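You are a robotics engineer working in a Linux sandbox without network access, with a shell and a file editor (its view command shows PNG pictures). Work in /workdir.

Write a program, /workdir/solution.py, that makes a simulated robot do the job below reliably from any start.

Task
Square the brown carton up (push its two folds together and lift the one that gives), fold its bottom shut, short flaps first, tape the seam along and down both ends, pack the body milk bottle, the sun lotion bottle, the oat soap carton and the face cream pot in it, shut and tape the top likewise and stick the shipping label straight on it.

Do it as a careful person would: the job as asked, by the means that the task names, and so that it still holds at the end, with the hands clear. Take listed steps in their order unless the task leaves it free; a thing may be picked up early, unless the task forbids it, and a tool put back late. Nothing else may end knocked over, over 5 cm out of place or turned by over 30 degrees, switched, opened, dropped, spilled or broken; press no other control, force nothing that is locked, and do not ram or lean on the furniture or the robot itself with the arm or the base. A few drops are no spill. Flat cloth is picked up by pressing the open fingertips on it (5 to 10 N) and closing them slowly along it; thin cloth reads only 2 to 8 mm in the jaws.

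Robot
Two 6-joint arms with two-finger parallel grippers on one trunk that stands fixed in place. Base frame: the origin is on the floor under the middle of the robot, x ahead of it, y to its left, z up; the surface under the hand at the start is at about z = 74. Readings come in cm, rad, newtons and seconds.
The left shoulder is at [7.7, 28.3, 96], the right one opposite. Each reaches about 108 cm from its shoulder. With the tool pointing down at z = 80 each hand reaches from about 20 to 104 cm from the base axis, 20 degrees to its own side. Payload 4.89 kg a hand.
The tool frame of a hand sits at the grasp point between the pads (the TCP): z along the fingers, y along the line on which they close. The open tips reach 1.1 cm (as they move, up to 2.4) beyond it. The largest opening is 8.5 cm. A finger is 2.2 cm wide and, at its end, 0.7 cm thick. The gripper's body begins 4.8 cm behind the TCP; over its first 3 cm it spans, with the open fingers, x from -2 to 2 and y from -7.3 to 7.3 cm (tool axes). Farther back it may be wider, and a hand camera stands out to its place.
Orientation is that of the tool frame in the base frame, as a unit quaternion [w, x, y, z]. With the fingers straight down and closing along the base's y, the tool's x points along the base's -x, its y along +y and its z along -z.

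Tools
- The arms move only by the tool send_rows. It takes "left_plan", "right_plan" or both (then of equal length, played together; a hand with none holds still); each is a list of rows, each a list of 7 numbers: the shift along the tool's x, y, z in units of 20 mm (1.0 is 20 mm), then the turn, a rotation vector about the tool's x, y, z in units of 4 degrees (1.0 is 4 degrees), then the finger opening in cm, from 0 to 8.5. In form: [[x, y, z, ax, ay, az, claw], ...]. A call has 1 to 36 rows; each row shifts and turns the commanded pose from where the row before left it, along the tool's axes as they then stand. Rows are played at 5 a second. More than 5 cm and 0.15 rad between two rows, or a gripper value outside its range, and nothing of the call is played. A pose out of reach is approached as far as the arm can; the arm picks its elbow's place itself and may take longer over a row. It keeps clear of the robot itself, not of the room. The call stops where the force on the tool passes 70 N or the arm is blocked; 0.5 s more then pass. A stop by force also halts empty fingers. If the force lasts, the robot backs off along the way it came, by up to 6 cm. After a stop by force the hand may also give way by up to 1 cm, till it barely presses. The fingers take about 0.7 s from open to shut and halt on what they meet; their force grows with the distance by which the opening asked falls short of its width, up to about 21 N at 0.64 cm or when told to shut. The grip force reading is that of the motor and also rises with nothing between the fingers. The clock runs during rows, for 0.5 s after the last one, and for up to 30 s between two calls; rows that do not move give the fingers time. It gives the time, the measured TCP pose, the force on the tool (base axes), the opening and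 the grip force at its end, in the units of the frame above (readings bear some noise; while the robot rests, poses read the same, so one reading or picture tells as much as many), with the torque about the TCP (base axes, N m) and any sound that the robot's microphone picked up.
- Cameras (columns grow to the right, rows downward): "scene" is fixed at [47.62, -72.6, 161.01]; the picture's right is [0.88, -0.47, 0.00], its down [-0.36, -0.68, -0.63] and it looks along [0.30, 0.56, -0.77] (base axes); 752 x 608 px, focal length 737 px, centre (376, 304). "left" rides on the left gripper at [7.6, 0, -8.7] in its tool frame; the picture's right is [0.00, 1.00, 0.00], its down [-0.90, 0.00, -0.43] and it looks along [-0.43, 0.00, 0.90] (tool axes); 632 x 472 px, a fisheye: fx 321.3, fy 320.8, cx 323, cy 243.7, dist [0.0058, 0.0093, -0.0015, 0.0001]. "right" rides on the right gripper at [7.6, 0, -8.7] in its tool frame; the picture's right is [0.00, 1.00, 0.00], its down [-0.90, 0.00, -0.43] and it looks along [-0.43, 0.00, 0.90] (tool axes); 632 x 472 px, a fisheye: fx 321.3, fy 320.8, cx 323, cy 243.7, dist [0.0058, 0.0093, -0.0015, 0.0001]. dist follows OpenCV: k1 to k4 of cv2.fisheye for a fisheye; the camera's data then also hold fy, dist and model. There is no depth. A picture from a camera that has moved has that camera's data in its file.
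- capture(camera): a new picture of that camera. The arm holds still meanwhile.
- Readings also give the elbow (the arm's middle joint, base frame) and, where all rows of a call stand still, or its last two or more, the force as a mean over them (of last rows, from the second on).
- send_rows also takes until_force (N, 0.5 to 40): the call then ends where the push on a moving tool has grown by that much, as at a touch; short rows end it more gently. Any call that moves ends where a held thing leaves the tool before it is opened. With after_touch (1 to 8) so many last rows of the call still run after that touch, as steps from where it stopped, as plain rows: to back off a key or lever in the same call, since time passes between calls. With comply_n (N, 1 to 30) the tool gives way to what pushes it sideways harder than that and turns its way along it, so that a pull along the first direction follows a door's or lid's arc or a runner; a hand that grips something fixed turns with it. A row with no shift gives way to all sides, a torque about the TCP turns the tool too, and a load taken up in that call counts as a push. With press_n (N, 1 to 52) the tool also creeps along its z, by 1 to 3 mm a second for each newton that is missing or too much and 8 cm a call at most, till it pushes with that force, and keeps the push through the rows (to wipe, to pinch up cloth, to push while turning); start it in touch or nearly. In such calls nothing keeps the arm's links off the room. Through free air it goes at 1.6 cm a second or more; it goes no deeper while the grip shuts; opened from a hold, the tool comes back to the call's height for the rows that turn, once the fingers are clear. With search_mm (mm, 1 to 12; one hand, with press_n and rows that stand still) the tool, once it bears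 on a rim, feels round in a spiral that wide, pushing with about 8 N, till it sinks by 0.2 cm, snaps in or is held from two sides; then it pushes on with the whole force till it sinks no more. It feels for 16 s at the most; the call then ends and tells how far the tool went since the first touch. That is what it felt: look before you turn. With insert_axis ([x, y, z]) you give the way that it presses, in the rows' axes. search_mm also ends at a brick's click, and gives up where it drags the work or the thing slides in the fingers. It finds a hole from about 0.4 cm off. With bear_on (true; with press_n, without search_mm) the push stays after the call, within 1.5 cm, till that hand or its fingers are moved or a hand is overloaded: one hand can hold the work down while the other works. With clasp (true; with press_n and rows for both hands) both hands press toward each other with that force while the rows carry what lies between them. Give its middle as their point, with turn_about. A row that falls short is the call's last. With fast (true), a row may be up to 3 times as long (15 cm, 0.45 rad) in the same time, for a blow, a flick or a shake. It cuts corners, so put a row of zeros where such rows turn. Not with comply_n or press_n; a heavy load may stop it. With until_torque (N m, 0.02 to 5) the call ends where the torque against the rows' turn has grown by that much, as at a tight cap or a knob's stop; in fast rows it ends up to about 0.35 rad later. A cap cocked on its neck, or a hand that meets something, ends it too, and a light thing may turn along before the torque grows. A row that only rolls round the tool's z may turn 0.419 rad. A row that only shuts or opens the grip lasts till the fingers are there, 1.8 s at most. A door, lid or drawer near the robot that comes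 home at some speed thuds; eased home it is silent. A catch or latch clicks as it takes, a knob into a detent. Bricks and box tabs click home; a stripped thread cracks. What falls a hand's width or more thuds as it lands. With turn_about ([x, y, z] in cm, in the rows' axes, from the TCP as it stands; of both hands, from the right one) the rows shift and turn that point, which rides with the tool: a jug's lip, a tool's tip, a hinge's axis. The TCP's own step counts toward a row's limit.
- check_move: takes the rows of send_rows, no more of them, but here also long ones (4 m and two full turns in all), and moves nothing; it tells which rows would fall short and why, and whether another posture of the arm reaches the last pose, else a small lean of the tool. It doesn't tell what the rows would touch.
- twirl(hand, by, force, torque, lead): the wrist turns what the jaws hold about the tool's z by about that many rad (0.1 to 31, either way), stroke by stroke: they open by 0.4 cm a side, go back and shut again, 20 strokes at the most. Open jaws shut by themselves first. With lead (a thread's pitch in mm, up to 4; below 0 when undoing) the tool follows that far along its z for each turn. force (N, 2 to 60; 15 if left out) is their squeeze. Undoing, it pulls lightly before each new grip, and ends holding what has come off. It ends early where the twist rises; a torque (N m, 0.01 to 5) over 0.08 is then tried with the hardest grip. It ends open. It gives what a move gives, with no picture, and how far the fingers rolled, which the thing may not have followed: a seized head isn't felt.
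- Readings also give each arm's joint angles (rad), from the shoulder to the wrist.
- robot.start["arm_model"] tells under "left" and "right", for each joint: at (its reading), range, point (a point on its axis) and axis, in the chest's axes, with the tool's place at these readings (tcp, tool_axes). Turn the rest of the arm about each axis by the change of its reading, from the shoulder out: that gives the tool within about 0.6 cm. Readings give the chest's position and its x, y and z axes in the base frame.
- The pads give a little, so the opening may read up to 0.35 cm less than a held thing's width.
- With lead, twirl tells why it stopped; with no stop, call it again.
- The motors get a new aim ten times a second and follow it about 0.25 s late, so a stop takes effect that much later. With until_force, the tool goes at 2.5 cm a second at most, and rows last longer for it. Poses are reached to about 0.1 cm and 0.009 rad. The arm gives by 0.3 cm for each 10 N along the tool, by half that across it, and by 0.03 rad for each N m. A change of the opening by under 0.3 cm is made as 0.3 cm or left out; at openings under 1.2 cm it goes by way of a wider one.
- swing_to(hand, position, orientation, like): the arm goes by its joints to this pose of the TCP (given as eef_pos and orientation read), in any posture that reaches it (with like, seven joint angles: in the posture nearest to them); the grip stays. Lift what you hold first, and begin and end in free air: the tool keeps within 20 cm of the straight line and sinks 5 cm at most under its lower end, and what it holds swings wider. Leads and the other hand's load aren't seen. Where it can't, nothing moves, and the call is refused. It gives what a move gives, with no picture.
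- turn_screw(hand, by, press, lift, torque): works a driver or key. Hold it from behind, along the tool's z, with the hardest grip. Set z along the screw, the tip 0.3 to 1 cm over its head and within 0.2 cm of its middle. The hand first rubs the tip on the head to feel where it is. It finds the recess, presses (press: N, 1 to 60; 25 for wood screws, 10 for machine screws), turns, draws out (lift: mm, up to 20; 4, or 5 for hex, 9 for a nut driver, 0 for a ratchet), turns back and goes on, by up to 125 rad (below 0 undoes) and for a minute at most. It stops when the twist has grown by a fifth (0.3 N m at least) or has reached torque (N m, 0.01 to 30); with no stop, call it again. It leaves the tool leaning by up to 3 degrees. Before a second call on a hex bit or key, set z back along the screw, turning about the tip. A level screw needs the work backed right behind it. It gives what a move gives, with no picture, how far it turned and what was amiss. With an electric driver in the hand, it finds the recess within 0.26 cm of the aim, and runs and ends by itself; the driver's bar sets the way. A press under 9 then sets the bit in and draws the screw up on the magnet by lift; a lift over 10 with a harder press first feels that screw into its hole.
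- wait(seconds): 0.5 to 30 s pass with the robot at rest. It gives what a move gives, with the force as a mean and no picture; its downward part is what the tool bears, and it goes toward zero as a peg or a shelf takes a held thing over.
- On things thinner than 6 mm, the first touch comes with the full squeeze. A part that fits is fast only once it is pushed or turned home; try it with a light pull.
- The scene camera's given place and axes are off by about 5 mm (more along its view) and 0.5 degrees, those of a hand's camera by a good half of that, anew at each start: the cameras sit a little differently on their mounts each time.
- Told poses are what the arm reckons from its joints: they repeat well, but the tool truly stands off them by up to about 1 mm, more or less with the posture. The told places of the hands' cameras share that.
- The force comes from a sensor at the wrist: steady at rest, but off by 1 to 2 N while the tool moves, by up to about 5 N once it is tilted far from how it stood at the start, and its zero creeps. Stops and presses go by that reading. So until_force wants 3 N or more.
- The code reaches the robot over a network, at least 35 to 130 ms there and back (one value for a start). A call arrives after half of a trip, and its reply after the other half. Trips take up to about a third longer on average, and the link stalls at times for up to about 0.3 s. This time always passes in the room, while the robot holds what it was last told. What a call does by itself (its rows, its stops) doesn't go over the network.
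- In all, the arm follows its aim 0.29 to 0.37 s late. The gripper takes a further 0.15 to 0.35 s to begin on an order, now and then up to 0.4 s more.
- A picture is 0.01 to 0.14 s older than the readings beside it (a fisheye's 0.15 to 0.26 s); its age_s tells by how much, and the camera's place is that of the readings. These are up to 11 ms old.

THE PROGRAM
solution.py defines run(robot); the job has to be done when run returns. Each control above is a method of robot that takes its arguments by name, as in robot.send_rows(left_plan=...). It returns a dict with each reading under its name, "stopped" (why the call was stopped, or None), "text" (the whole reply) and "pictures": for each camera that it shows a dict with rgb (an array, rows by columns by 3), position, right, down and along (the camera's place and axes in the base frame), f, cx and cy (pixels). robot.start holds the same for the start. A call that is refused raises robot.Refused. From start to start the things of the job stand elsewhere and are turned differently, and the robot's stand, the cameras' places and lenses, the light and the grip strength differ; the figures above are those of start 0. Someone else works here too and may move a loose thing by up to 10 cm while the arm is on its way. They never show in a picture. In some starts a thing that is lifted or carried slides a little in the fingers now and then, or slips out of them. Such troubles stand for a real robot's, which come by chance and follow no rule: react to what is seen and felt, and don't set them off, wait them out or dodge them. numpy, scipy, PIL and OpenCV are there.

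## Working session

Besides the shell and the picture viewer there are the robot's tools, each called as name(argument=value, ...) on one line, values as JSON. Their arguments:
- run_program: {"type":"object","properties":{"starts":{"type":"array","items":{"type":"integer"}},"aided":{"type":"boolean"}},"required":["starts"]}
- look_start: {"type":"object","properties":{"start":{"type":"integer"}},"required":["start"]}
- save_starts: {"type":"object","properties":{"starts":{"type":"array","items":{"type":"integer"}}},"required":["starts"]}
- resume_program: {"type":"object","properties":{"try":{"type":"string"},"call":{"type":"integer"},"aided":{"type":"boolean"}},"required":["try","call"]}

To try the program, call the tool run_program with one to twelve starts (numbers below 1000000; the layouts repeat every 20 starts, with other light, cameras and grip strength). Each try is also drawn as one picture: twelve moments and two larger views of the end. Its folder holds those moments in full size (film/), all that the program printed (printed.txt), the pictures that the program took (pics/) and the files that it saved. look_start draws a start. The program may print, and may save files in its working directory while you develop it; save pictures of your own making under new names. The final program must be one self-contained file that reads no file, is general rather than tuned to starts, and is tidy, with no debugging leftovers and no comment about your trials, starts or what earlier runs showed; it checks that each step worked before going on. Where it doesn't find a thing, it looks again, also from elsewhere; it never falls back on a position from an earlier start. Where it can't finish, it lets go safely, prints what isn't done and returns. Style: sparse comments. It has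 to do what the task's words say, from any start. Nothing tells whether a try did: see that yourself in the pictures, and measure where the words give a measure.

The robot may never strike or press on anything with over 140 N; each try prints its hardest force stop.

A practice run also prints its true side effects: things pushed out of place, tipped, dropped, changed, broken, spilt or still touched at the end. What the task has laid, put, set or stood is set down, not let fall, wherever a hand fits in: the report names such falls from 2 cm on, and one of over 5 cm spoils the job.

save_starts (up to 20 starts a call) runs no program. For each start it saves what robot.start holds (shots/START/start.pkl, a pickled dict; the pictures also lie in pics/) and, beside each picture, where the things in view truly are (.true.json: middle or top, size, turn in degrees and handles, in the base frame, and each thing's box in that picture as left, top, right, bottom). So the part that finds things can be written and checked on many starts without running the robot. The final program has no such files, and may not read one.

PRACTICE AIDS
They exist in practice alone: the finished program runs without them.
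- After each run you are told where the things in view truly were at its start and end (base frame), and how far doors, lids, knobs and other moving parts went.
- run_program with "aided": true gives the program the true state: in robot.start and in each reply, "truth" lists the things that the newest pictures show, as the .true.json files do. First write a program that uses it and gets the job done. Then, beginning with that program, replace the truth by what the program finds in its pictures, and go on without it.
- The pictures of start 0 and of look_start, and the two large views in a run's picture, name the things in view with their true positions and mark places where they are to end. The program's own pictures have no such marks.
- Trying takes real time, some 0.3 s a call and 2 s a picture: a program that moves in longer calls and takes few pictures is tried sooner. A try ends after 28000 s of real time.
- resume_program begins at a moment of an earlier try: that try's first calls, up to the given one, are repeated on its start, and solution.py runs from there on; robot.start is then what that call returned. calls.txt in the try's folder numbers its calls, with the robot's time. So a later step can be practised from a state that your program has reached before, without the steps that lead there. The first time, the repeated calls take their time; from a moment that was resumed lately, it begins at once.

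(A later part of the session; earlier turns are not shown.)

View /workdir/view/m.png

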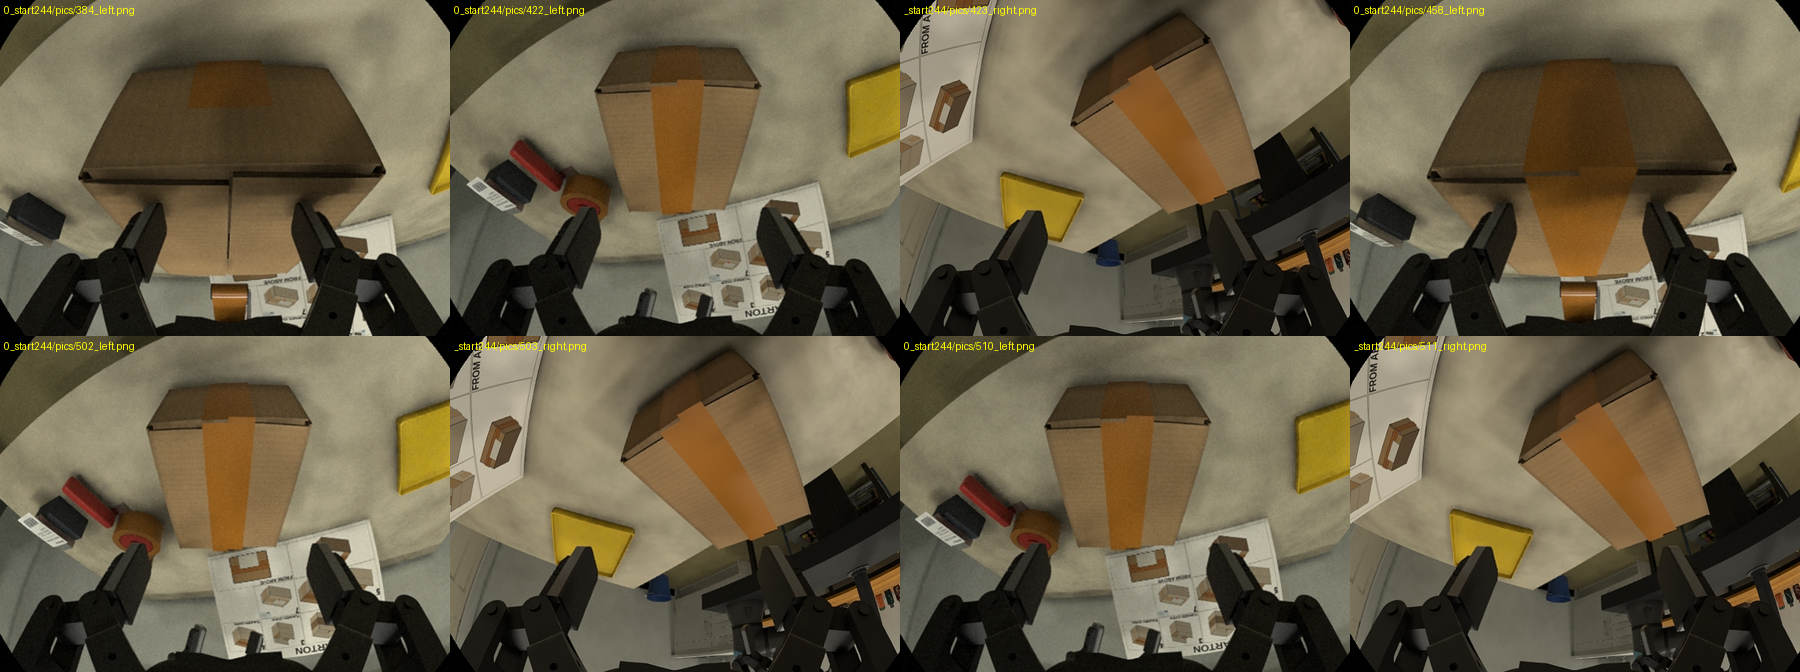

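```bash
cd /workdir && wc -l src/*.py && cat dev/build.sh && cat src/a_head.py src/b_see.py
```

```text
   84 src/a_head.py
  251 src/b_see.py
  183 src/c_arms.py
   65 src/d_plan.py
  762 src/e_job.py
 1345 total
#!/bin/bash
# usage: build.sh final | dev [stop_after [try step]]
cd /workdir
if [ "$1" = final ]; then cat src/*.py | grep -v '# DEV' > solution.py; exit; fi
n=$(cat src/[a-d]*.py | wc -l)
cat src/*.py dev/probe.py | sed "s/JOB_OFFSET/$n/" > solution.py
[ -n "$2" ] && [ "$2" != - ] && sed -i "s/^STOP_AFTER = None/STOP_AFTER = $2/" solution.py
if [ -n "$3" ]; then d=$(ls -d runs/$3* | head -1); echo "RESUME = '$(cat $d/state_$(printf %02d $4).txt)'" >> solution.py; echo $d; grep "^STEP $4 " $d/log.txt; fi
python3 -c "import ast;ast.parse(open('solution.py').read())"
"""Sets up a flat carton, tapes its bottom, packs it, tapes its top and labels it.

Lengths are in cm and angles in degrees. A pose on the table is (x, y, yaw).
"""
import collections
import contextlib
import functools
import itertools
import math
import re

import cv2
import numpy as np
from scipy import ndimage, optimize, sparse
from scipy.sparse import csgraph
from scipy.spatial.transform import Rotation

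X, Y, Z = np.eye(3)
HANDS = ("left", "right")
TABLE = 74.0
WIDE = 8.5


class Failed(Exception):
    """A step that cannot be finished."""


def expect(condition, complaint):
    if not condition:
        raise Failed(complaint)


def vec(*parts):
    return np.array(parts, float)


def norm(v):
    return float(np.linalg.norm(v))


def unit(v):
    return np.asarray(v, float) / norm(v)


def sind(angle):
    return math.sin(math.radians(angle))


def cosd(angle):
    return math.cos(math.radians(angle))


def wrap(angle, period=360.0):
    return (angle + period / 2) % period - period / 2


def heading(yaw):
    return vec(cosd(yaw), sind(yaw), 0)


def bearing(v):
    return math.degrees(math.atan2(v[1], v[0]))


def spot(pose, height=0.0):
    return vec(pose[0], pose[1], TABLE + height)


def turn(axis, angle):
    x, y, z = unit(axis)
    K = np.array([[0, -z, y], [z, 0, -x], [-y, x, 0]])
    return np.eye(3) + sind(angle) * K + (1 - cosd(angle)) * K @ K


def placed(points, pose):
    """Points of a thing, measured from its spot on the table, in the base frame."""
    return np.asarray(points, float) @ turn(Z, pose[2]).T + spot(pose)


def frame(z, x):
    """Tool axes with the fingers along z and the camera's side toward x."""
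    z = unit(z)
    y = unit(np.cross(z, x))
    return np.column_stack([np.cross(y, z), y, z])


# ---- Seeing: silhouettes of known shapes are fitted to the colours in the hand cameras' pictures.

COLOURS = {
    "table": [(0.0, 0.0), (0.02, -0.17)],
    "white": [(-0.04, 0.11), (-0.025, 0.07)],
    "card": [(0.16, -0.19), (0.25, -0.35)],
    "tape": [(0.39, -0.75)],
    "yellow": [(0.11, -0.65), (0.14, -0.95)],
    "green": [(-0.23, -0.2)],
    "blue": [(-0.4, 0.59), (-0.2, 0.4)],
    "orange": [(0.47, -0.52), (0.42, -0.25)],
    "red": [(0.9, 0.0), (0.55, 0.12)],
}


def likeness(tone, names):
    """From 1 where the colour is one of the named to -1 where it is another; 0 where it is too dark to tell."""
    def distance(named):
        return np.min([np.hypot(tone[..., 1] - a, 0.6 * (tone[..., 2] - b)) for name, shades in COLOURS.items()
                       for a, b in shades if (name in names.split()) == named], axis=0)

    light, red, blue = np.moveaxis(tone, -1, 0)
    dark = np.clip((-0.75 + 0.35 * (blue > 0.05) - light) * 5, 0, 1) * (abs(red + 0.06) < 0.18) + (light < -2.0)
    return (np.tanh((distance(False) - distance(True)) * 20) * (1 - np.minimum(dark, 1))).astype(np.float32)


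class View:
    """A hand camera's picture, as log brightness, redness and blueness against the table's colour."""

    def __init__(self, picture, shift=(0, 0, 0), white=None):
        self.lens = picture
        self.axes = np.column_stack([picture[k] for k in ("right", "down", "along")])
        self.eye = self.axes @ shift + picture["position"]
        r, g, b = np.log(cv2.GaussianBlur(picture["rgb"].astype(np.float32), (0, 0), 0.7) + 2).transpose(2, 0, 1)
        tone = np.dstack([g, r - g, b - g])
        if white is None:
            pale = tone[(g > np.percentile(g, 60)) & (abs(r - g - 0.07) < 0.2) & (abs(b - g + 0.22) < 0.25)]
            white = np.median(pale, axis=0)
            for _ in range(6):
                white = np.median(pale[np.abs(pale - white)[:, 1:].max(axis=1) < 0.05], axis=0)
        self.white = white
        self.tone = tone - white

    def pixels(self, points):
        x, y, z = np.moveaxis((points - self.eye) @ self.axes, -1, 0)
        r = np.hypot(x, y) + 1e-9
        angle = np.arctan2(r, z)
        scale = angle * np.polyval([*self.lens["dist"][::-1], 1.0], angle ** 2) / r
        return np.stack([self.lens["cx"] + self.lens["f"] * x * scale,
                         self.lens["cy"] + self.lens["fy"] * y * scale], -1).astype(np.float32)

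    def at(self, points):
        """Colours at a grid of points in space; black outside the picture."""
        return cv2.remap(self.tone, self.pixels(points), None, cv2.INTER_LINEAR, borderValue=(-4, 0, 0))


class Patch:
    """A square window round a point, facing the camera unless told otherwise, scored by colour."""

    def __init__(self, view, centre, half, colours, cells=180, facing=None, parts=slice(None)):
        self.eye, self.centre, self.half, self.fine, self.parts = view.eye, centre, half, cells / (2 * half), parts
        self.axes = frame(centre - view.eye if facing is None else -facing, view.axes[:, 0])
        steps = np.arange(cells) / self.fine - half
        self.grid = centre + np.dstack(np.meshgrid(steps, steps)) @ self.axes[:, :2].T
        self.score = likeness(view.at(self.grid), colours)
        if facing is None:
            self.score[ndimage.binary_fill_holes(self.score > 0.3)] = 1  # covers print and glints

    def silhouette(self, solids):
        mask = np.zeros(self.score.shape, np.uint8)
        middle = (self.centre - self.eye) @ self.axes
        for points in solids[self.parts]:
            rays = (points - self.eye) @ self.axes
            flat = rays[:, :2] * middle[2] / np.maximum(rays[:, 2:], 1.0) - middle[:2] + self.half
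            cv2.fillConvexPoly(mask, cv2.convexHull((flat * self.fine * 16).round().astype(np.int32)), 1, shift=4)
        return mask

    def blobs(self, size):
        """Middles of the matching blobs of about that width, the best first."""
        found = np.maximum(self.score, 0)
        near, round_it = (cv2.GaussianBlur(found, (0, 0), size * self.fine * k) for k in (0.3, 0.8))
        standing_out = near - 0.8 * round_it
        peaks = (standing_out == ndimage.maximum_filter(standing_out, int(size * self.fine))) & (standing_out > 0.1)
        return self.grid[peaks][np.argsort(-standing_out[peaks])]


def best_of(value, start, steps):
    """The nearest maximum of a function."""
    x = np.array(start, float)
    for scale in (1.0, 0.4):
        x = optimize.minimize(lambda p: -value(p), x, method="Nelder-Mead", options=dict(
            initial_simplex=np.vstack([x, x + np.diag(steps) * scale]), xatol=0.02, fatol=1e9, maxfev=70 * len(x))).x
    return x


def fit(patches, solids, starts, steps, doubt=lambda values: 0.0):
    """Values for which the solids' silhouettes cover the colours best, and the share of them that agrees."""
    def value(values):
        shape = solids(values)
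        return sum(cv2.sumElems(p.score * p.silhouette(shape))[0] / p.fine ** 2 for p in patches) - doubt(values)

    values = best_of(value, max(starts, key=value), steps)
    right = wrong = unseen = 0
    for patch in patches:
        inside = patch.silhouette(solids(values)) > 0
        ring = (ndimage.distance_transform_edt(~inside) < 0.2 * math.sqrt(inside.sum())) & ~inside
        right += (patch.score[inside] > 0.3).sum()
        wrong += (patch.score[inside] < -0.3).sum() + (patch.score[ring] > 0.3).sum()
        unseen += (abs(patch.score[inside]) <= 0.3).sum()
    return values, right / max(right + wrong + 0.3 * unseen, 1)


def mount_error(view, earlier, position, axes):
    """How far a hand camera sits from its supposed place, by the outline of the open fingertips."""
    outline = [((1.1, 4.9, 0.88), (1.1, 4.3, 0.88), Z), ((1.0, 4.25, 0.88), (-1.0, 4.25, 0.88), -Y),
               ((-1.1, 4.25, 0.76), (-1.1, 4.25, -1.74), -Y)]
    sides = [np.vstack([(np.linspace(a, b, 12) + out * gap) * (1, s, 1) for a, b, out in outline for s in (1, -1)])
             @ axes.T + position for gap in (0.08, -0.08)]
    light = np.maximum(view.tone, earlier.tone)[..., 0]  # only the fingers are dark in both

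    def contrast(shifts):
        outer, inner = (cv2.remap(light, view.pixels(side - shifts[:, None] @ view.axes.T), None, cv2.INTER_LINEAR)
                        for side in sides)
        return np.tanh(outer - inner).sum(axis=1)

    tried = block(*(np.linspace(-reach, reach, 25) for reach in (0.9, 0.9, 2.0)))
    return best_of(lambda shift: contrast(shift[None])[0], tried[contrast(tried).argmax()], (0.06, 0.06, 0.12))


def block(xs, ys, zs):
    return np.array(list(itertools.product(xs, ys, zs)), float)


def drum(radius, zs, x=0.0, y=0.0):
    return np.array([(x + radius * cosd(a), y + radius * sind(a), z) for a in range(0, 360, 15) for z in zs])


def sheet(xs, ys, z):
    """A grid of points on a level rectangle."""
    return block(np.linspace(*xs, 12), np.linspace(*ys, 12), [z]).reshape(12, 12, 3)


# The dark marks tell a thing's two ends apart. A bottle's pose is that of its body, the gun's that of its hub.
Thing = collections.namedtuple("Thing", "looks solids width marks", defaults=[None])
BOTTLE = np.vstack([block((-4.3, 4.3), (-2.3, 2.3), (1.3, 2.1)), block((-4.5, 4.5), (-1.4, 1.4), (0.4, 3.0))])
CAP = sheet((5.0, 6.2), (-0.6, 0.6), 2.2)
SLOTS = np.vstack([sheet((-4.0, -3.0), (6 * side, 12 * side), 0.8) for side in (1, -1)])
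THINGS = {
    "flat carton": Thing(["card"], [block((-18.5, 18.5), (-12.65, 12.65), (0, 0.8))], 25.3, SLOTS),
    "tray": Thing(["yellow green blue orange white"], [block((-14.5, 14.5), (-9.5, 9.5), (0, 1.8))], 19),
    "tape gun": Thing(["red"], [drum(3.7, [5.4]), block((-18.75, -6.3), (-3.55, -1.35), (1.3, 4.5))], 7.4),
    "label": Thing(["white"], [block((-5.7, 5.7), (-3.8, 3.8), [7.5])], 7.6, sheet((-4.6, -2.6), (-2, 2), 7.5)),
    "body milk bottle": Thing(["white table", "white"], [BOTTLE], 4.6, CAP),
    "sun lotion bottle": Thing(["orange tape red"], [BOTTLE], 4.6, CAP),
    "oat soap carton": Thing(["green"], [block((-4, 4), (-2.75, 2.75), (0.4, 3.4))], 5.5),
    "face cream pot": Thing(["blue"], [drum(2.7, (3.2, 4.4))], 5.4),
}


def locate(views, name, centre, half, depth=math.inf):
    """Pose of a thing that lies round the centre, or None. Depth narrows the search along x."""
    thing = THINGS[name]
    height, reach = thing.solids[0][:, 2].max(), np.hypot(*np.vstack(thing.solids)[:, :2].T).max()
    best, best_share = None, 0.55
    for view, colours in itertools.product(views, thing.looks):
        seeds = Patch(view, spot(centre, height), half, colours, facing=Z).blobs(thing.width)
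        for seed in seeds[abs(seeds[:, 0] - centre[0]) < depth][:4]:
            pose, share = fit([Patch(v, seed, 1.3 * reach + 2, colours) for v in views],
                              lambda pose: [placed(points, pose) for points in thing.solids],
                              [(seed[0], seed[1], yaw) for yaw in range(-180, 180, 10)],
                              (thing.width / 8, thing.width / 8, 6))
            if share > best_share:
                best, best_share = pose, share
    if best is not None and thing.marks is not None:
        best = min((best, best + 180 * Z),
                   key=lambda pose: max(view.at(placed(thing.marks, pose))[..., 0].mean() for view in views))
    globals()["SHARE"] = best_share  # DEV
    return None if best is None else vec(best[0], best[1], wrap(best[2]))


def gun_axes(yaw, pitch, roll):
    return turn(Z, yaw) @ turn(Y, -pitch) @ turn(X, roll)


def locate_fallen_gun(views, centre, half, floors):
    """Place of the grip, yaw, pitch and roll of a tape gun that lies on any side, or None."""
    handle, tape = block((-9, 3.45), (-1.1, 1.1), (-1.6, 1.6)), drum(5.25, (-2.5, 2.5), 9.75, 2.45)
    hub, under = (drum(3.7, [z], 9.75, 2.45) for z in (2.5, -2.5))
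    showing = {1: (handle, hub, tape), 0: (handle, handle, tape),
               -1: (handle, under[under[:, 1] > 3.7], tape[tape[:, 1] > 3.7])}

    def solids(values):
        axes = gun_axes(*values[3:])
        return [points @ axes.T + values[:3] for points in showing[round(axes[2, 2])]]

    found = [(None, 0.45)]
    for view, floor in itertools.product(views, floors):
        for seed in Patch(view, spot(centre, floor + 3), half, "red", facing=Z).blobs(4)[:2]:
            patches = [Patch(v, seed, 22, colours, 120, parts=slice(count))
                       for v in views for count, colours in ((2, "red"), (3, "red tape orange"))]
            for rise, pitch, roll in ((0, 0, 0), (0, 0, 180), (1.3, 20, -90), (-0.8, 7, 90)):
                starts = [vec(*(seed + along * heading(yaw) + rise * Z), yaw, pitch, roll)
                          for along in (0, 3, 6) for yaw in range(-180, 180, 15)]
                found.append(fit(patches, solids, starts, (0.6, 0.6, 0.6, 5, 4, 6),
                                 lambda v: norm((v - starts[0]) * (0, 0, 1, 0, 0.15, 0.2)) ** 2))
    return max(found, key=lambda pair: pair[1])[0]


def table_edge(views):
    """How far ahead the table begins."""
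    xs = np.arange(30.0, 70.0, 0.25)
    steps = 0.0
    for view in views:
        tone = view.at(block(xs, np.arange(-20.0, 21.0), [TABLE]).reshape(len(xs), -1, 3))
        floor = (abs(tone[..., 1] - 0.02) < 0.07) & (tone[..., 2] < -0.09) & (tone[..., 0] > -2.0)
        table = (abs(tone[..., 1]) < 0.07) & (tone[..., 2] > -0.09) & (tone[..., 0] > -0.7)
        steps = steps + np.cumsum((floor * 1.0 - table).mean(axis=1))
    return float(xs[np.argmax(steps)])


# The carton's own axes are x along its seam and z up. Its flaps' angles count from upright, inward.
HALF_LENGTH, HALF_WIDTH, WALL, FLAP, CARD = 11.35, 7.85, 10.1, 7.6, 0.35
GUN_ROLL = (-10.55, 5.9)


def tube(shear):
    """The squared carton as it lies on its side."""
    height = 2 * CARD + math.sqrt(max(15 ** 2 - shear ** 2, 0))
    foot = block((-HALF_LENGTH, HALF_LENGTH), (-FLAP - WALL / 2, FLAP + WALL / 2), [0])
    return [np.vstack([foot - X * shear / 2, foot + vec(shear / 2, 0, height)])]


def on_end():
    return [block((-WALL / 2 - 0.2, WALL / 2 + FLAP), (-HALF_WIDTH, HALF_WIDTH), (0, 2 * HALF_LENGTH))]


def standing(rim, *angles):
    solids = [block((-HALF_LENGTH, HALF_LENGTH), (-HALF_WIDTH, HALF_WIDTH), (0, rim))]
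    flaps = [(out, HALF_LENGTH, 7.1, rim - 0.3) for out in (X, -X)] + [(out, HALF_WIDTH, 11, rim) for out in (Y, -Y)]
    for (out, half, width, height), angle in zip(flaps, angles):
        hinge, along = out * (half - CARD / 2) + Z * height, (X + Y - abs(out)) * width
        tip = hinge + FLAP * (Z * cosd(angle) - out * sind(angle))
        solids.append(np.array([hinge + along, hinge - along, tip + along, tip - along]))
    return solids


def share_of(views, points, colours):
    """How much of a grid of points has these colours, in the view that shows most of it."""
    return max(float((likeness(view.at(points), colours) > 0.3).mean()) for view in views)
```

```bash
cd /workdir && cat src/c_arms.py src/d_plan.py
```

```text
# ---- Moving. A hand's pose is (position, tool axes, opening); None keeps a part as it is.

def down(yaw=0.0):
    """Fingers straight down; at yaw 0 the camera is on the robot's side."""
    return frame(-Z, -heading(yaw))


def leaning(out, lean):
    """The camera is on the side `out`, and the wrist leans that way."""
    return frame(-Z * cosd(lean) - out * sind(lean), out)


def tips_at(point, axes, gap, x=0.0, y=0.0):
    """The pose that brings a place on the fingertips' end plane to the point."""
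    reach = np.interp(gap, [0, 2, 4, 6, 7.5, 8.5], [2.45, 2.42, 2.22, 1.87, 1.47, 1.12])
    return point - axes @ vec(x, y, reach), axes, gap


def touching(point, normal, axes, gap):
    """The pose in which the fingertips just touch a surface at the point."""
    return tips_at(point + normal * (1.1 * abs(normal @ axes[:, 0]) + (gap / 2 + 0.7) * abs(normal @ axes[:, 1])),
                   axes, gap)


def shifted(pose, by):
    return pose[0] + by, pose[1], pose[2]


def opened(pose, gap):
    return pose[0], pose[1], gap


def rotvec(start, end):
    return Rotation.from_matrix(start.T @ end).as_rotvec()


def halfway(hand, start, end):
    """Tool axes midway, going round the way that the wrist's range allows."""
    middle = -45 if hand == "left" else 45
    spin = wrap(bearing(-end[:, 0]) - middle) - wrap(bearing(-start[:, 0]) - middle)
    return turn(Z, spin / 2) @ start @ Rotation.from_rotvec(rotvec(start, turn(Z, -spin) @ end) / 2).as_matrix()


class Arms:
    """Both arms with their cameras, moved by poses in the base frame."""

    def __init__(self, robot):
        self.robot, self.state = robot, robot.start
        self.aim = {hand: (*self.measured(hand), WIDE) for hand in HANDS}
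        self.first_view = {hand: View(robot.start["pictures"][hand]) for hand in HANDS}
        self.mount = {hand: np.zeros(3) for hand in HANDS}
        self.holding = set()

    def read(self, hand, what):
        return np.array(self.state[f"{hand}_{what}"], float)

    def measured(self, hand):
        w, x, y, z = self.read(hand, "orientation")
        return self.read(hand, "eef_pos"), Rotation.from_quat([x, y, z, w]).as_matrix()

    def force(self, hand):
        return self.read(hand, "mean force" if f"{hand}_mean force" in self.state else "contact_force")

    def calibrate(self, views):
        for hand, view in zip(HANDS, views):
            self.mount[hand] += mount_error(view, self.first_view[hand], *self.measured(hand))

    def look(self, *hands):
        self.wait()
        for hand in hands:
            if norm(self.force(hand)) < 6:
                self.settle(hand)
        return [View(self.robot.capture(camera=hand)["pictures"][hand], self.mount[hand], self.first_view[hand].white)
                for hand in hands]

    def wait(self, seconds=0.5):
        self.state = self.robot.wait(seconds=seconds)

    def settle(self, hand, pressing=False):
        """Takes the aim from the readings; a hand that presses stands short of its aim."""
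        position, axes = self.measured(hand)
        force = self.force(hand)
        self.aim[hand] = (position - force / 25 * (pressing and norm(force) > 6), axes, self.aim[hand][2])

    def split(self, paths, step):
        """Per hand the poses, one to a row, that lead along its path. A hand that holds something stays shut."""
        poses = {hand: [self.aim[hand]] for hand in paths}
        for goals in zip(*paths.values()):
            legs = {}
            for hand, goal in zip(paths, goals):
                start = poses[hand][-1]
                position, axes, gap = (old if new is None else new for old, new in zip(start, goal))
                legs[hand] = (start, position - start[0], rotvec(start[1], axes), gap * (hand not in self.holding))
            count = max(1, *(math.ceil(max(norm(way) / step, norm(spin) / 0.12) - 1e-3)
                             for _, way, spin, _ in legs.values()))
            for hand, (start, way, spin, gap) in legs.items():
                poses[hand] += [(start[0] + way * t, start[1] @ Rotation.from_rotvec(spin * t).as_matrix(), gap)
                                for t in np.arange(1, count + 1) / count]
        return {hand: poses[hand][1:] for hand in paths}

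    def move(self, paths, step=3.0, **options):
        """Takes each hand along its poses, in step with the other. False if a touch ended the move early."""
        for _ in range(12):
            poses = self.split(paths, step)
            total = len(next(iter(poses.values())))
            count = math.ceil(total / math.ceil(total / 36))
            plans = {f"{hand}_plan": [[*map(float, a[1].T @ (b[0] - a[0]) / 2),
                                       *map(float, np.degrees(rotvec(a[1], b[1])) / 4), float(b[2])]
                                      for a, b in zip([self.aim[hand], *poses[hand]], poses[hand][:count])]
                     for hand in poses}
            self.state = self.robot.send_rows(**plans, **options)
            stop = self.state["stopped"] or ""
            short = {key.split()[0]: str(text) for key, text in self.state.items() if "hand out of reach" in key}
            count = min([count, *map(int, re.findall(r"row (\d+)", " ".join([stop, *short.values()])))])
            for hand in poses:
                self.aim[hand] = poses[hand][count - 1]
            for hand in short:
                self.settle(hand)
            if "left the tool" in stop:
                # The end of a mere press is told so too. Either way both hands have gone slack.
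                poses = {hand: poses.get(hand, [self.aim[hand]] * total) for hand in HANDS}
                count -= 1
                for hand in HANDS:
                    self.settle(hand)
                for hand in list(self.holding):
                    self.check_hold(hand)
            elif stop:
                for hand in poses:
                    self.settle(hand, pressing=True)
                expect("as much as was asked" in stop, stop)
                return False
            if count == total:
                return True
            if short:
                count = min(count + 4, total - 1)  # cuts the corner that is out of reach
            paths = {hand: poses[hand][count:] for hand in poses}
        raise Failed("the arm keeps stopping")

    def one(self, hand, *poses, **options):
        return self.move({hand: poses}, **options)

    def both(self, *pairs, **options):
        return self.move(dict(zip(HANDS, zip(*pairs))), **options)

    def travel(self, height, **goals):
        """Up to that height over the table at least, across, and down to the goals."""
        paths = {}
        for hand, goal in goals.items():
            start = self.aim[hand]
            first, last = (pose[0] + Z * max(0.0, TABLE + height - pose[0][2]) for pose in (start, goal))
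            paths[hand] = [(first, None, None), ((first + last) / 2, halfway(hand, start[1], goal[1]), goal[2]),
                           (last, goal[1], None), goal]
        self.move(paths, step=4.0)

    def grip(self, hand, gap):
        self.one(hand, (None, None, gap), (None, None, gap))

    def grasp(self, hand, width, within=0.6):
        self.grip(hand, 0.0)
        self.wait()
        expect(abs(self.read(hand, "finger_gap") - width) < within, "the fingers missed their hold")
        self.holding.add(hand)

    def check_hold(self, hand):
        self.wait()
        if self.read(hand, "finger_gap") < 1.0:
            self.holding.discard(hand)
            raise Failed("the thing slipped out of the fingers")

    def release(self, hand, gap):
        self.holding.discard(hand)
        self.grip(hand, gap)

    def drag(self, hand, below_top, axes, shift, force):
        """Comes down on a thing's top with the fingertips, and draws it along."""
        pose = tips_at(below_top, axes, 1.5)
        self.one(hand, *[shifted(pose, 8 * Z)] * 3)
        expect(not self.one(hand, pose, step=0.5, until_force=4), "there is nothing under the fingertips")
        self.wait()
        pressing = shifted(self.aim[hand], (self.force(hand)[2] - force) / 25 * Z)
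        self.one(hand, pressing, shifted(pressing, shift), shifted(pressing, shift + 3 * Z), step=0.5)


# ---- Making room: things are slid to where the fingers fit beside them.

def room_round(solids, far=139):
    """A function that tells how far points on the table are from the solids and from a line across the table."""
    blocked = np.zeros((280, 400), np.uint8)
    for points in solids:
        cv2.fillConvexPoly(blocked, cv2.convexHull((2 * points[:, 1::-1] + (200, 0)).round().astype(np.int32)), 1)
    blocked[round(2 * far):] = 1
    distance = (ndimage.distance_transform_edt(1 - blocked) - ndimage.distance_transform_edt(blocked)) / 2
    return lambda xs, ys: distance[np.clip(np.rint(2 * xs), 0, 279).astype(int),
                                   np.clip(np.rint(2 * ys) + 200, 0, 399).astype(int)]


def kit(seen):
    """The solids of the tray and the tape gun."""
    gun = [THINGS["tape gun"].solids[1], np.vstack([drum(5.4, [0]), drum(1.5, [0], -GUN_ROLL[0], -GUN_ROLL[1])])]
    return [placed(THINGS["tray"].solids[0], seen["tray"]), *(placed(points, seen["tape gun"]) for points in gun)]


def outline(xs, ys):
    corners = block(xs, ys, [0])[[0, 1, 3, 2]]
    return np.vstack([np.linspace(a, b, math.ceil(norm(b - a) / 2), endpoint=False)
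                      for a, b in zip(corners, np.roll(corners, 1, axis=0))])


def slide_route(flat, room, edge):
    """The cheapest way to a pose in which the carton can be squared; empty if it lies well already."""
    yaw = wrap(flat[2] + 90) - 90
    spans = (np.arange(-32, 17), np.arange(-18, 19),
             5 * np.arange(round(min(0, -90 - yaw) / 5) - 4, round(max(0, -90 - yaw) / 5) + 5))
    poses = np.stack(np.meshgrid(*spans, indexing="ij"), -1) + vec(flat[0], flat[1], yaw)
    xs, ys, yaws = np.moveaxis(poses, -1, 0)
    start = tuple(int(np.argmin(abs(span))) for span in spans)

    def clearance(points):
        turned = [points @ turn(Z, angle).T for angle in yaws[0, 0]]
        return np.dstack([room(xs[..., :1] + p[:, 0], ys[..., :1] + p[:, 1]).min(axis=2) for p in turned])

    body = clearance(outline((-18.5, 18.5), (-12.65, 12.65)))
    hands = clearance(np.vstack([outline((-22.2, -18.5), (-3.7, 3.7)), outline((18.5, 25), (-2.2, 2.2))]))
    nearest = max(53, edge + 10)

    def unfit(spare):
        lacks = (20 * (spare - hands), 10 * (spare - body), 10 * (nearest + spare - xs),
                 4 * (xs + spare - min(edge + 27, 76)), 3 * (abs(yaws + 90) + 5 * spare - 15))
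        return sum(np.maximum(lack, 0) for lack in lacks)

    toll = 1 + 4 * np.maximum(2 - body, 0) ** 2 + 20 * np.maximum(nearest - 3 - xs, 0)
    nodes = np.arange(toll.size).reshape(toll.shape)
    links = []
    for way in list(itertools.product((-1, 0, 1), repeat=3))[:13]:
        a, b = (tuple(slice(max(0, s * w), n + min(0, s * w)) for w, n in zip(way, toll.shape)) for s in (1, -1))
        links.append([part.ravel() for part in ((toll[a] + toll[b]) * norm(vec(*way) * (1, 1, 1.5)) / 8,
                                                nodes[a], nodes[b])])
    costs, rows, columns = (np.concatenate(part) for part in zip(*links))
    cost, before = csgraph.dijkstra(sparse.csr_matrix((costs, (rows, columns)), shape=(toll.size,) * 2),
                                    directed=False, indices=nodes[start], return_predecessors=True)
    route = [int(np.argmin(cost + unfit(1.2).ravel()))]
    if unfit(0.0)[start] <= unfit(0.0).flat[route[0]] + 3:
        return []
    while before[route[-1]] >= 0:
        route.append(before[route[-1]])
    return list(poses.reshape(-1, 3)[route[::-1]])
```

```bash
cd /workdir && sed -n 1,400p src/e_job.py
```

```text
# ---- The job.

SEAM_BEARING = 160.0
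HIGH_RIM, LOW_RIM = WALL + FLAP, WALL + 0.2
GUN_GRIP = vec(-20.3, 3.45, 0.0)
GUN_HANDLE = GUN_GRIP - vec(*GUN_ROLL, -2.9)
ROLLER_PUSH = 7.0
LABEL_ACROSS = -3.0
RIGHT_REACH_CENTRE = vec(7.7, -41.5, 0)
LOOKOUTS = ((0, 22), (-10, 38), (4, 13))
# Width, height of the fingertips over the thing's foot, and where in the carton that foot goes.
GOODS = {
    "body milk bottle": (4.6, 0.7, (3.6, -1.2, 0.5)),
    "sun lotion bottle": (4.6, 0.7, (-3.6, -1.2, 0.5)),
    "oat soap carton": (5.5, 0.7, (0.0, -2.15, 0.4)),
    "face cream pot": (5.4, 1.5, (0.0, -2.15, 3.4)),
}


def clasping(centre, across, half, sweep):
    """Both hands with their fingertips on opposite walls, swung about the line between them."""
    return [tips_at(centre + out * half, turn(across, sweep) @ leaning(out, 30), 5.0, x=-1.1)
            for out in (across, -across)]


def gun_in_hand(sag):
    """Tool axes in the gun's axes: from the handle to the roller, toward the roll, and along the roller."""
    return turn(Y, -30 - sag) @ down()


class Job:
    """The steps of the job. Each begins with a look, so that it can be tried again, and ends with a check.

    The standing carton has its middle at c, its seam along d (toward the robot) and n across it (to the left).
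    """

    def __init__(self, robot):
        self.arms = Arms(robot)
        self.seen, self.taken_from = {}, {}
        self.edge = self.far = self.place = self.pose = self.last_look = self.gun_home = None
        self.rim, self.flaps = HIGH_RIM, np.zeros(4)

    def steps(self):
        def shutting(end):
            return [(f"fold the {end}'s short flaps", self.fold_short_flaps),
                    (f"fold the {end}'s long flaps", self.fold_long_flaps),
                    (f"tape the {end}", self.tape), ("put the tape gun back", self.fetch_gun)]

        return [("find the things", self.survey), ("square the carton up", self.square),
                ("stand it bottom up", self.stand_up), ("turn it to the hands", self.turn_round), *shutting("bottom"),
                ("tip the carton on its end", self.tip_on_end), ("set it upright", self.set_upright),
                ("spread the top flaps", self.spread),
                *((f"pack the {name}", functools.partial(self.pack, name)) for name in GOODS), *shutting("top"),
                ("lay the label on", self.lay_label), ("press the label down", self.press_label),
                ("take the hands away", self.overview)]

    def attempt(self, step):
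        for tries_left in reversed(range(5)):
            try:
                return step()
            except (Failed, self.arms.robot.Refused) as trouble:
                self.let_go()
                if not tries_left:
                    raise Failed(trouble) from trouble
                print(f"Trying again: {trouble}")

    def let_go(self):
        """Frees and lifts both hands, and puts back what they hold."""
        arms = self.arms
        for hand in HANDS:
            with contextlib.suppress(Failed, arms.robot.Refused):
                position, axes, gap = arms.aim[hand]
                if hand not in arms.holding:
                    arms.grip(hand, min(WIDE, float(arms.read(hand, "finger_gap")) + 1.5))
                    position = position - 2 * axes[:, 2]
                arms.one(hand, (position, None, None),
                         (vec(*position[:2], max(position[2] + 8 * (hand in arms.holding), TABLE + 32)), None, None))
        for hand in list(arms.holding):
            with contextlib.suppress(Failed, arms.robot.Refused):
                self.put_back(hand)

    def put_back(self, hand):
        pose = self.taken_from[hand]
        self.arms.travel(self.rim + 13, **{hand: shifted(pose, 5 * Z)})
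        self.arms.one(hand, shifted(pose, -0.2 * Z), step=0.5, until_force=8)
        self.arms.release(hand, pose[2])
        self.arms.one(hand, shifted(pose, 10 * Z))

    # Looking

    def overview(self, ahead=0.0, aside=22.0):
        x = max(self.edge, 42) + 26 + ahead
        self.arms.travel(34, **{hand: (vec(min(x, 72), y, TABLE + 44), leaning(-X, max(x - 72, 0) - 8), WIDE)
                                for hand, y in zip(HANDS, (aside, -aside))})
        return self.arms.look(*HANDS)

    def search(self, *names):
        """Looks for things from high over the table, from one place after another."""
        missing = list(names)
        for lookout in LOOKOUTS:
            views = self.overview(*lookout)
            for name in list(missing):
                middle, half = (self.seen["tray"][1] - 12, 35) if name in GOODS else (0, 70)
                pose = locate(views, name, vec(self.edge + 21, middle), half, depth=23)
                if pose is not None:
                    self.seen[name] = pose
                    missing.remove(name)
            if not missing:
                return
        raise Failed(f"I can't find the {missing[0]}")

    def find(self, name, hand, axes, offset=(0, 0, 0)):
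        """Looks at a thing from above its last known place; searches the table if it has gone from there."""
        for _ in range(2):
            self.arms.travel(self.rim + 13, **{hand: (placed(offset, self.seen[name]) + 27 * Z, axes, WIDE)})
            pose = locate(self.arms.look(hand), name, self.seen[name], 17)
            if pose is not None:
                self.seen[name] = pose
                return pose
            self.search(name)
        raise Failed(f"I can't see the {name} from above")

    def axes(self):
        d = heading(self.pose[2])
        return spot(self.pose), d, np.cross(d, Z)

    def see_carton(self, shape, form=(), spread=(), top=25.0):
        """Fits the carton's pose and form to pictures from both sides, unless the arms have just done so."""
        form, spread = np.array(form, float), np.array(spread, float)
        if self.arms.state is self.last_look:
            return form
        for higher in (0, 8):
            c, d, n = self.axes()
            across = max(d, n, key=lambda v: v[1])
            self.arms.travel(top + 8, **{hand: (c + 11 * out + (top + 19 + higher) * Z, leaning(out, 22), WIDE)
                                         for hand, out in zip(HANDS, (across, -across))})
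            views = self.arms.look(*HANDS)
            patches = [Patch(view, c + top / 2 * Z, 28, "card tape", 240) for view in views]
            starts = [np.append(self.pose + way, form)
                      for way in itertools.product(range(-9, 10, 3), range(-9, 10, 3), (-16, 0, 16))]
            for _ in range(2):
                values, share = fit(patches, lambda v: [placed(points, v) for points in shape(*v[3:])], starts,
                                    np.append((1, 1, 4), spread / 2),
                                    lambda v: 2 * np.log1p(((v[3:] - form) / spread) ** 2).sum())
                starts = [values + np.append((0, 0, 0), spread * way)
                          for way in itertools.product((0, -3, 3), repeat=len(form))]
            if share > 0.8:
                self.pose, self.last_look = values[:3], self.arms.state
                return values[3:]
        raise Failed("the carton doesn't stand as it should")

    def see_flaps(self):
        top = self.rim + FLAP * max(cosd(angle) for angle in self.flaps)
        self.flaps = self.see_carton(functools.partial(standing, self.rim), self.flaps, [12] * 4, top)
        return self.axes()

    def survey(self):
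        self.edge = table_edge(self.arms.first_view.values())
        self.arms.calibrate(self.overview())
        self.search("flat carton", "tray", "tape gun", "label")
        corners = placed(THINGS["flat carton"].solids[0], self.seen["flat carton"])
        self.far = max(self.edge + 42, corners[:, 0].max() + 1)

    # Setting the carton up

    def slide(self, route):
        """Presses two fingertips on the flat carton and takes it along the route."""
        middle = (route[0][2] + route[-1][2]) / 2
        way = heading(90 - middle)
        way = way / max(abs(way[0]) / 16, abs(way[1]) / 10.2)

        def hands(pose, height):
            return [tips_at(placed(side * way, pose) + height * Z, down(pose[2] - middle), 0.0) for side in (1, -1)]

        self.arms.travel(12, **dict(zip(HANDS, hands(route[0], 4))))
        self.arms.both(hands(route[0], 0), step=0.8)
        expect(all(self.arms.force(hand)[2] > 5 for hand in HANDS), "a fingertip missed the carton")
        self.arms.both(*(hands(pose, 0) for pose in route[2:-1:2] + route[-1:]), step=0.7)
        self.arms.both(hands(route[-1], 4), step=1.0)

    def make_room(self):
        for _ in range(8):
            route = slide_route(self.seen["flat carton"], room_round(kit(self.seen), self.far), self.edge)
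            if not route:
                return
            self.slide(list(itertools.takewhile(lambda pose: abs(pose[2] - route[0][2]) < 47, route)))
            self.search("flat carton", "tray", "tape gun")
        raise Failed("the flat carton won't slide to where the hands fit")

    def square(self):
        """The left hand pushes one fold along the table while the right hand lifts the other."""
        arms = self.arms
        self.search("flat carton", "tray", "tape gun")
        self.make_room()
        flat = self.seen["flat carton"]
        aligned = turn(Z, flat[2] + 90)

        def hands(angle, squeeze=0.0, press=0.0):
            fold = 18.5 - 11 * (1 - cosd(min(angle, 90))) + 0.12 * max(0, angle - 108)
            lean = np.clip((angle - 50) * 0.75, 4, 44)
            height = 0.12 + 2.2 * sind(lean)
            face = (CARD - (max(height, CARD * (1 + cosd(angle))) - CARD) * cosd(angle)) / sind(angle)
            left = tips_at(vec(0, fold + face - squeeze, height), leaning(Y, lean), 5.0, x=-1.1)
            right = tips_at(vec(0, fold - 22 - 15 * cosd(angle) + squeeze, 0.25 + 15 * sind(angle) - press),
                            turn(X, np.interp(angle, [20, 100], [22, 6])) @ down(), 5.0, y=-2.5)
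            return [(spot(flat) + aligned @ position, aligned @ axes, gap) for position, axes, gap in (left, right)]

        beside = hands(2, -1.0)
        arms.travel(14, **{hand: shifted(pose, 6 * Z) for hand, pose in zip(HANDS, beside)})
        expect(arms.both(beside, step=0.5, until_force=12), "there is no room beside the folds")
        arms.both(hands(2, 1.2), step=0.5)
        expect(all(norm(arms.force(hand)[:2]) > 15 for hand in HANDS), "the folds aren't between the hands")
        arms.both(hands(5, 1.2), hands(10, 1.1), step=0.4)
        arms.both(hands(15, 0.9), hands(20, 0.6), hands(35, 0.3), step=0.7)
        if not arms.both(*(hands(angle, 0.2, 0.1) for angle in range(40, 71, 10)), step=0.5, until_force=22):
            arms.both(hands(40), hands(20), hands(2), beside, step=1.0)
            raise Failed("the carton doesn't open")
        arms.both(*(hands(angle, 0.1, 0.2) for angle in (80, 90, 100)), hands(108, 0, 0.3), step=1.0)

        # Bent past square, the card springs back to square.
        position, axes, _ = hands(108)[0]
        out = aligned @ Y
        arms.one("left", (position - 6 * axes[:, 2] + 2 * out, None, None), (position + 14 * (out + Z), None, None))
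        arms.one("right", *(hands(angle, 0, 0.15)[1] for angle in (114, 120, 126, 131, 135)), step=0.8)
        arms.wait(3)
        arms.one("right", *(hands(angle, 0, -0.3)[1] for angle in range(130, 79, -10)), hands(80, -1, -4)[1], step=1.2)
        self.pose = vec(*(spot(flat) + out)[:2], bearing(out))
        expect(abs(self.see_carton(tube, [0], [4], 16)[0]) < 4, "the carton sprang back")

    def tip(self, start, across, end, across_end, half, sweep, height):
        """Clasps the carton at a point, lifts that to the height, turns it a quarter over and sets it down."""
        arms = self.arms
        beside = clasping(start, across, half + 2.5, sweep)
        arms.travel(29, **{hand: shifted(pose, 3 * Z) for hand, pose in zip(HANDS, beside)})
        arms.both(beside)
        free = [arms.force(hand) for hand in HANDS]
        arms.both(clasping(start, across, half - 0.45, sweep), step=0.6)
        if min(norm(arms.force(hand) - tare) for hand, tare in zip(HANDS, free)) < 7:
            arms.both(beside)
            raise Failed("the carton isn't between the hands")
        arms.both(*(clasping(vec(*(start + (end - start) * t)[:2], TABLE + height),
                             unit(across + (across_end - across) * t), half - 0.45, sweep + 90 * t)
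                    for t in np.linspace(0, 1, 7)), clasping(end + Z, across_end, half - 0.45, sweep + 90), step=1.4)
        arms.both(clasping(end, across_end, half - 0.45, sweep + 90), step=0.5)
        arms.both(clasping(end, across_end, half + 2.5, sweep + 90), step=0.8)
        arms.both(clasping(end + 6 * Z, across_end, half + 5, sweep + 70),
                  clasping(vec(*end[:2], TABLE + 28), across_end, half + 5, 0))

    def stand_up(self):
        room = room_round(kit(self.seen))
        x = max(59, self.edge + 12)
        self.place = vec(x, max(range(-15, 26), key=lambda y: min(room(x, y), 17.5) - 0.1 * abs(y)))
        self.see_carton(tube, [0], [4], 16)
        c, d, _ = self.axes()
        self.tip(c + HALF_WIDTH * Z, d, spot(self.place, FLAP + WALL / 2), Y, HALF_LENGTH, -45, 16.7)
        self.pose = vec(*self.place, 90)
        self.see_flaps()

    def turn_round(self):
        """Takes the standing carton by its short flaps and turns its seam to where both arms reach well."""
        def hands(pose, height, gap):
            return [(placed(vec(side * 11.2, 0, height), pose), down(pose[2] - 90), gap) for side in (1, -1)]

        goal, held = vec(*self.place, SEAM_BEARING), self.rim + 5.8
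        for _ in range(4):
            self.see_flaps()
            if abs(goal[2] - self.pose[2]) < 7 and norm((goal - self.pose)[:2]) < 2.5:
                return
            self.arms.travel(held + 8, **dict(zip(HANDS, hands(self.pose, held + 6, 5.0))))
            expect(self.arms.both(hands(self.pose, held, 5.0), step=0.5, until_force=8), "a flap is in the way")
            self.arms.both(hands(self.pose, held, 0.0), hands(self.pose, held, 0.0))
            self.arms.both(*(hands(pose, held + 1, 0.0) for pose in np.linspace(self.pose, goal, 8)),
                           hands(goal, held, 0.0), step=1.2)
            self.arms.both(hands(goal, held, 5.0), hands(goal, held, 5.0))
            self.arms.both(hands(goal, held + 8, 5.0))
            self.pose = goal.copy()
        raise Failed("the carton won't turn")

    def tip_on_end(self):
        c, _, n = self.see_flaps()
        goal = vec(*self.place, SEAM_BEARING) + 2 * X
        self.tip(c + (FLAP + WALL / 2) * Z, n, spot(goal, HALF_LENGTH), heading(goal[2] - 90), HALF_WIDTH, -60, 17.7)
        self.pose = goal
        self.see_carton(on_end, top=2 * HALF_LENGTH)

    def set_upright(self):
        self.see_carton(on_end, top=2 * HALF_LENGTH)
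        c, d, n = self.axes()
        goal = vec(*self.place, SEAM_BEARING) + 2 * X
        self.tip(c + d + HALF_LENGTH * Z, n, spot(goal, 6.4), heading(goal[2] - 90), HALF_WIDTH, -60, 15.9)
        self.pose, self.rim, self.flaps = goal, LOW_RIM, np.zeros(4)
        self.see_flaps()

    # Folding

    def on_flaps(self, short, angle, radius, lean, off=0.0, inside=False):
        """Both hands with their fingertips on a pair of flaps that stand at this angle."""
        c, d, n = self.axes()
        way, half, height, gap = (d, HALF_LENGTH, self.rim - 0.4, 0.0) if short else (n, HALF_WIDTH, self.rim, 5.0)
        poses = []
        for out in (way, -way):
            normal = (out * cosd(angle) + Z * sind(angle)) * (-1 if inside else 1)
            point = c + out * (half - CARD / 2) + height * Z + radius * (Z * cosd(angle) - out * sind(angle))
            poses.append(touching(point + normal * (CARD / 2 + off), normal, leaning(out, lean), gap))
        return poses

    def fold_in_turn(self, short, path, lean):
        """Each hand folds its flap while the other braces the wall, or the carton would slide; then both do."""
        arms = self.arms
        ready, beside, brace = (self.on_flaps(short, 0, radius, lean, off)
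                                for radius, off in ((3, 1.2), (-0.8, 1.2), (-1, 0)))
        for own, other in ((1, 0), (0, 1)):
            arms.one(HANDS[other], ready[other], beside[other], brace[other], step=1.0)
            folded = arms.one(HANDS[own], *(poses[own] for poses in path), step=0.5, until_force=20)
            arms.one(HANDS[own], *(poses[own] for poses in path[-2::-1] if folded), ready[own], step=1.2)
            arms.one(HANDS[other], beside[other], ready[other], step=1.0)
            expect(folded, "a flap catches")
        arms.both(*path, step=1.0)

    def fold_short_flaps(self):
        """Creased well past level, they stay down under the long flaps."""
        arms = self.arms
        self.see_flaps()

        def at(angle, off=0.0):
            return self.on_flaps(True, angle, 4.6, 8, off)

        arms.travel(self.rim + 13, **dict(zip(HANDS, self.on_flaps(True, 0, 9.5, 0, 2.5))))
        expect(arms.both(self.on_flaps(True, 0, 4.6, 4, 2.5), step=0.5, until_force=8), "a short flap is in the way")
        self.fold_in_turn(True, [at(angle) for angle in range(0, 91, 15)], 9)
        self.flaps[:2] = 60
        arms.both(at(110), at(130), at(153 if self.rim > LOW_RIM else 150), step=0.5, until_force=14)
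        arms.wait(16)
        arms.both(at(110), at(85, 3), step=1.2)
        arms.both(at(85, 11))
        self.flaps[:2] = 88
        self.see_flaps()
        expect(self.flaps[:2].min() > 70, "a short flap doesn't stay down")

    def fold_long_flaps(self):
        arms = self.arms
        c, _, n = self.see_flaps()

        def at_edges(angle, off=0.0):
            """The fingers' flat sides against the flaps' free edges, which would catch under the linkage above."""
            return [tips_at(c + out * (HALF_WIDTH - FLAP * sind(angle) + off) + (self.rim + FLAP * cosd(angle)) * Z
                            + 1.8 * leaning(out, 15)[:, 2], leaning(out, 15), 5.0, x=-1.1) for out in (n, -n)]

        widest = min(0.0, self.flaps[2:].min())
        beside = at_edges(widest, 2.0)
        arms.travel(self.rim + 13, **{hand: shifted(pose, 4 * Z) for hand, pose in zip(HANDS, beside)})
        expect(arms.both(beside, step=0.5, until_force=8), "a long flap is in the way")
        path = [self.on_flaps(False, angle, radius, 28) for angle, radius in
                ((15, 3.2), (35, 3.7), (50, 4.5), (65, 5), (80, 5), (90, 5))]
        if widest < -12:
            arms.both(*(at_edges(angle) for angle in np.linspace(widest, -5, 6)), step=0.8)
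            expect(arms.both(self.on_flaps(False, 10, 5.5, 20), self.on_flaps(False, 30, 5.2, 28), *path[2:],
                             step=0.5, until_force=20), "a flap catches")
        else:
            self.fold_in_turn(False, path, 28)
        self.flaps = vec(90, 90, 45, 45)
        arms.both(self.on_flaps(False, 96, 5, 28), step=0.5)
        arms.wait(8)
        arms.both(*path[4:1:-1], self.on_flaps(False, 30, 5, 28, 3), step=1.2)
        self.see_flaps()
        expect(self.flaps[2:].min() > 28, "a long flap doesn't stay down")

    def spread(self):
        """Bends the long flaps outward, so that a hand gets down to the bottom."""
        arms = self.arms
        self.see_flaps()

        def inside(angle, radius=5.0, off=0.0):
            return self.on_flaps(False, angle, radius, 15, off, inside=True)

        arms.travel(self.rim + 13, **dict(zip(HANDS, inside(0, 9.5, 1.6))))
        expect(arms.both(inside(0, 5.5, 1.6), step=0.5, until_force=8), "a long flap is in the way")
        arms.both(*(inside(-angle) for angle in (10, 30, 50, 70, 90, 100, 110)), step=1.0)
        arms.wait(4)
        arms.both(inside(-90), inside(-70), inside(-50), inside(-30, 6, 1), inside(-10, 12, 1), step=1.2)
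        self.flaps[2:] = -62
        self.see_flaps()
        expect(self.flaps[2:].max() < -40, "the long flaps sprang back")

    # Taping

    def pressing(self, out, along, across, height, gap, lean=28):
        """The left fingertips over a place on the shut flaps."""
        c, d, n = self.axes()
        return touching(c + d * along + n * across + (self.rim + CARD / 2 + height) * Z, Z, leaning(out, lean), gap)

    def take_gun(self):
        arms, gun = self.arms, self.seen["tape gun"]
        for _ in range(3):
            grip = (placed(GUN_HANDLE, gun), turn(Z, gun[2]) @ gun_in_hand(0), 5.0)
            arms.travel(12, right=opened(shifted(grip, 7 * Z), WIDE))
            again = locate(arms.look("right"), "tape gun", gun, 14)
            if again is not None and norm((again - gun)[:2]) < 1.5:
```

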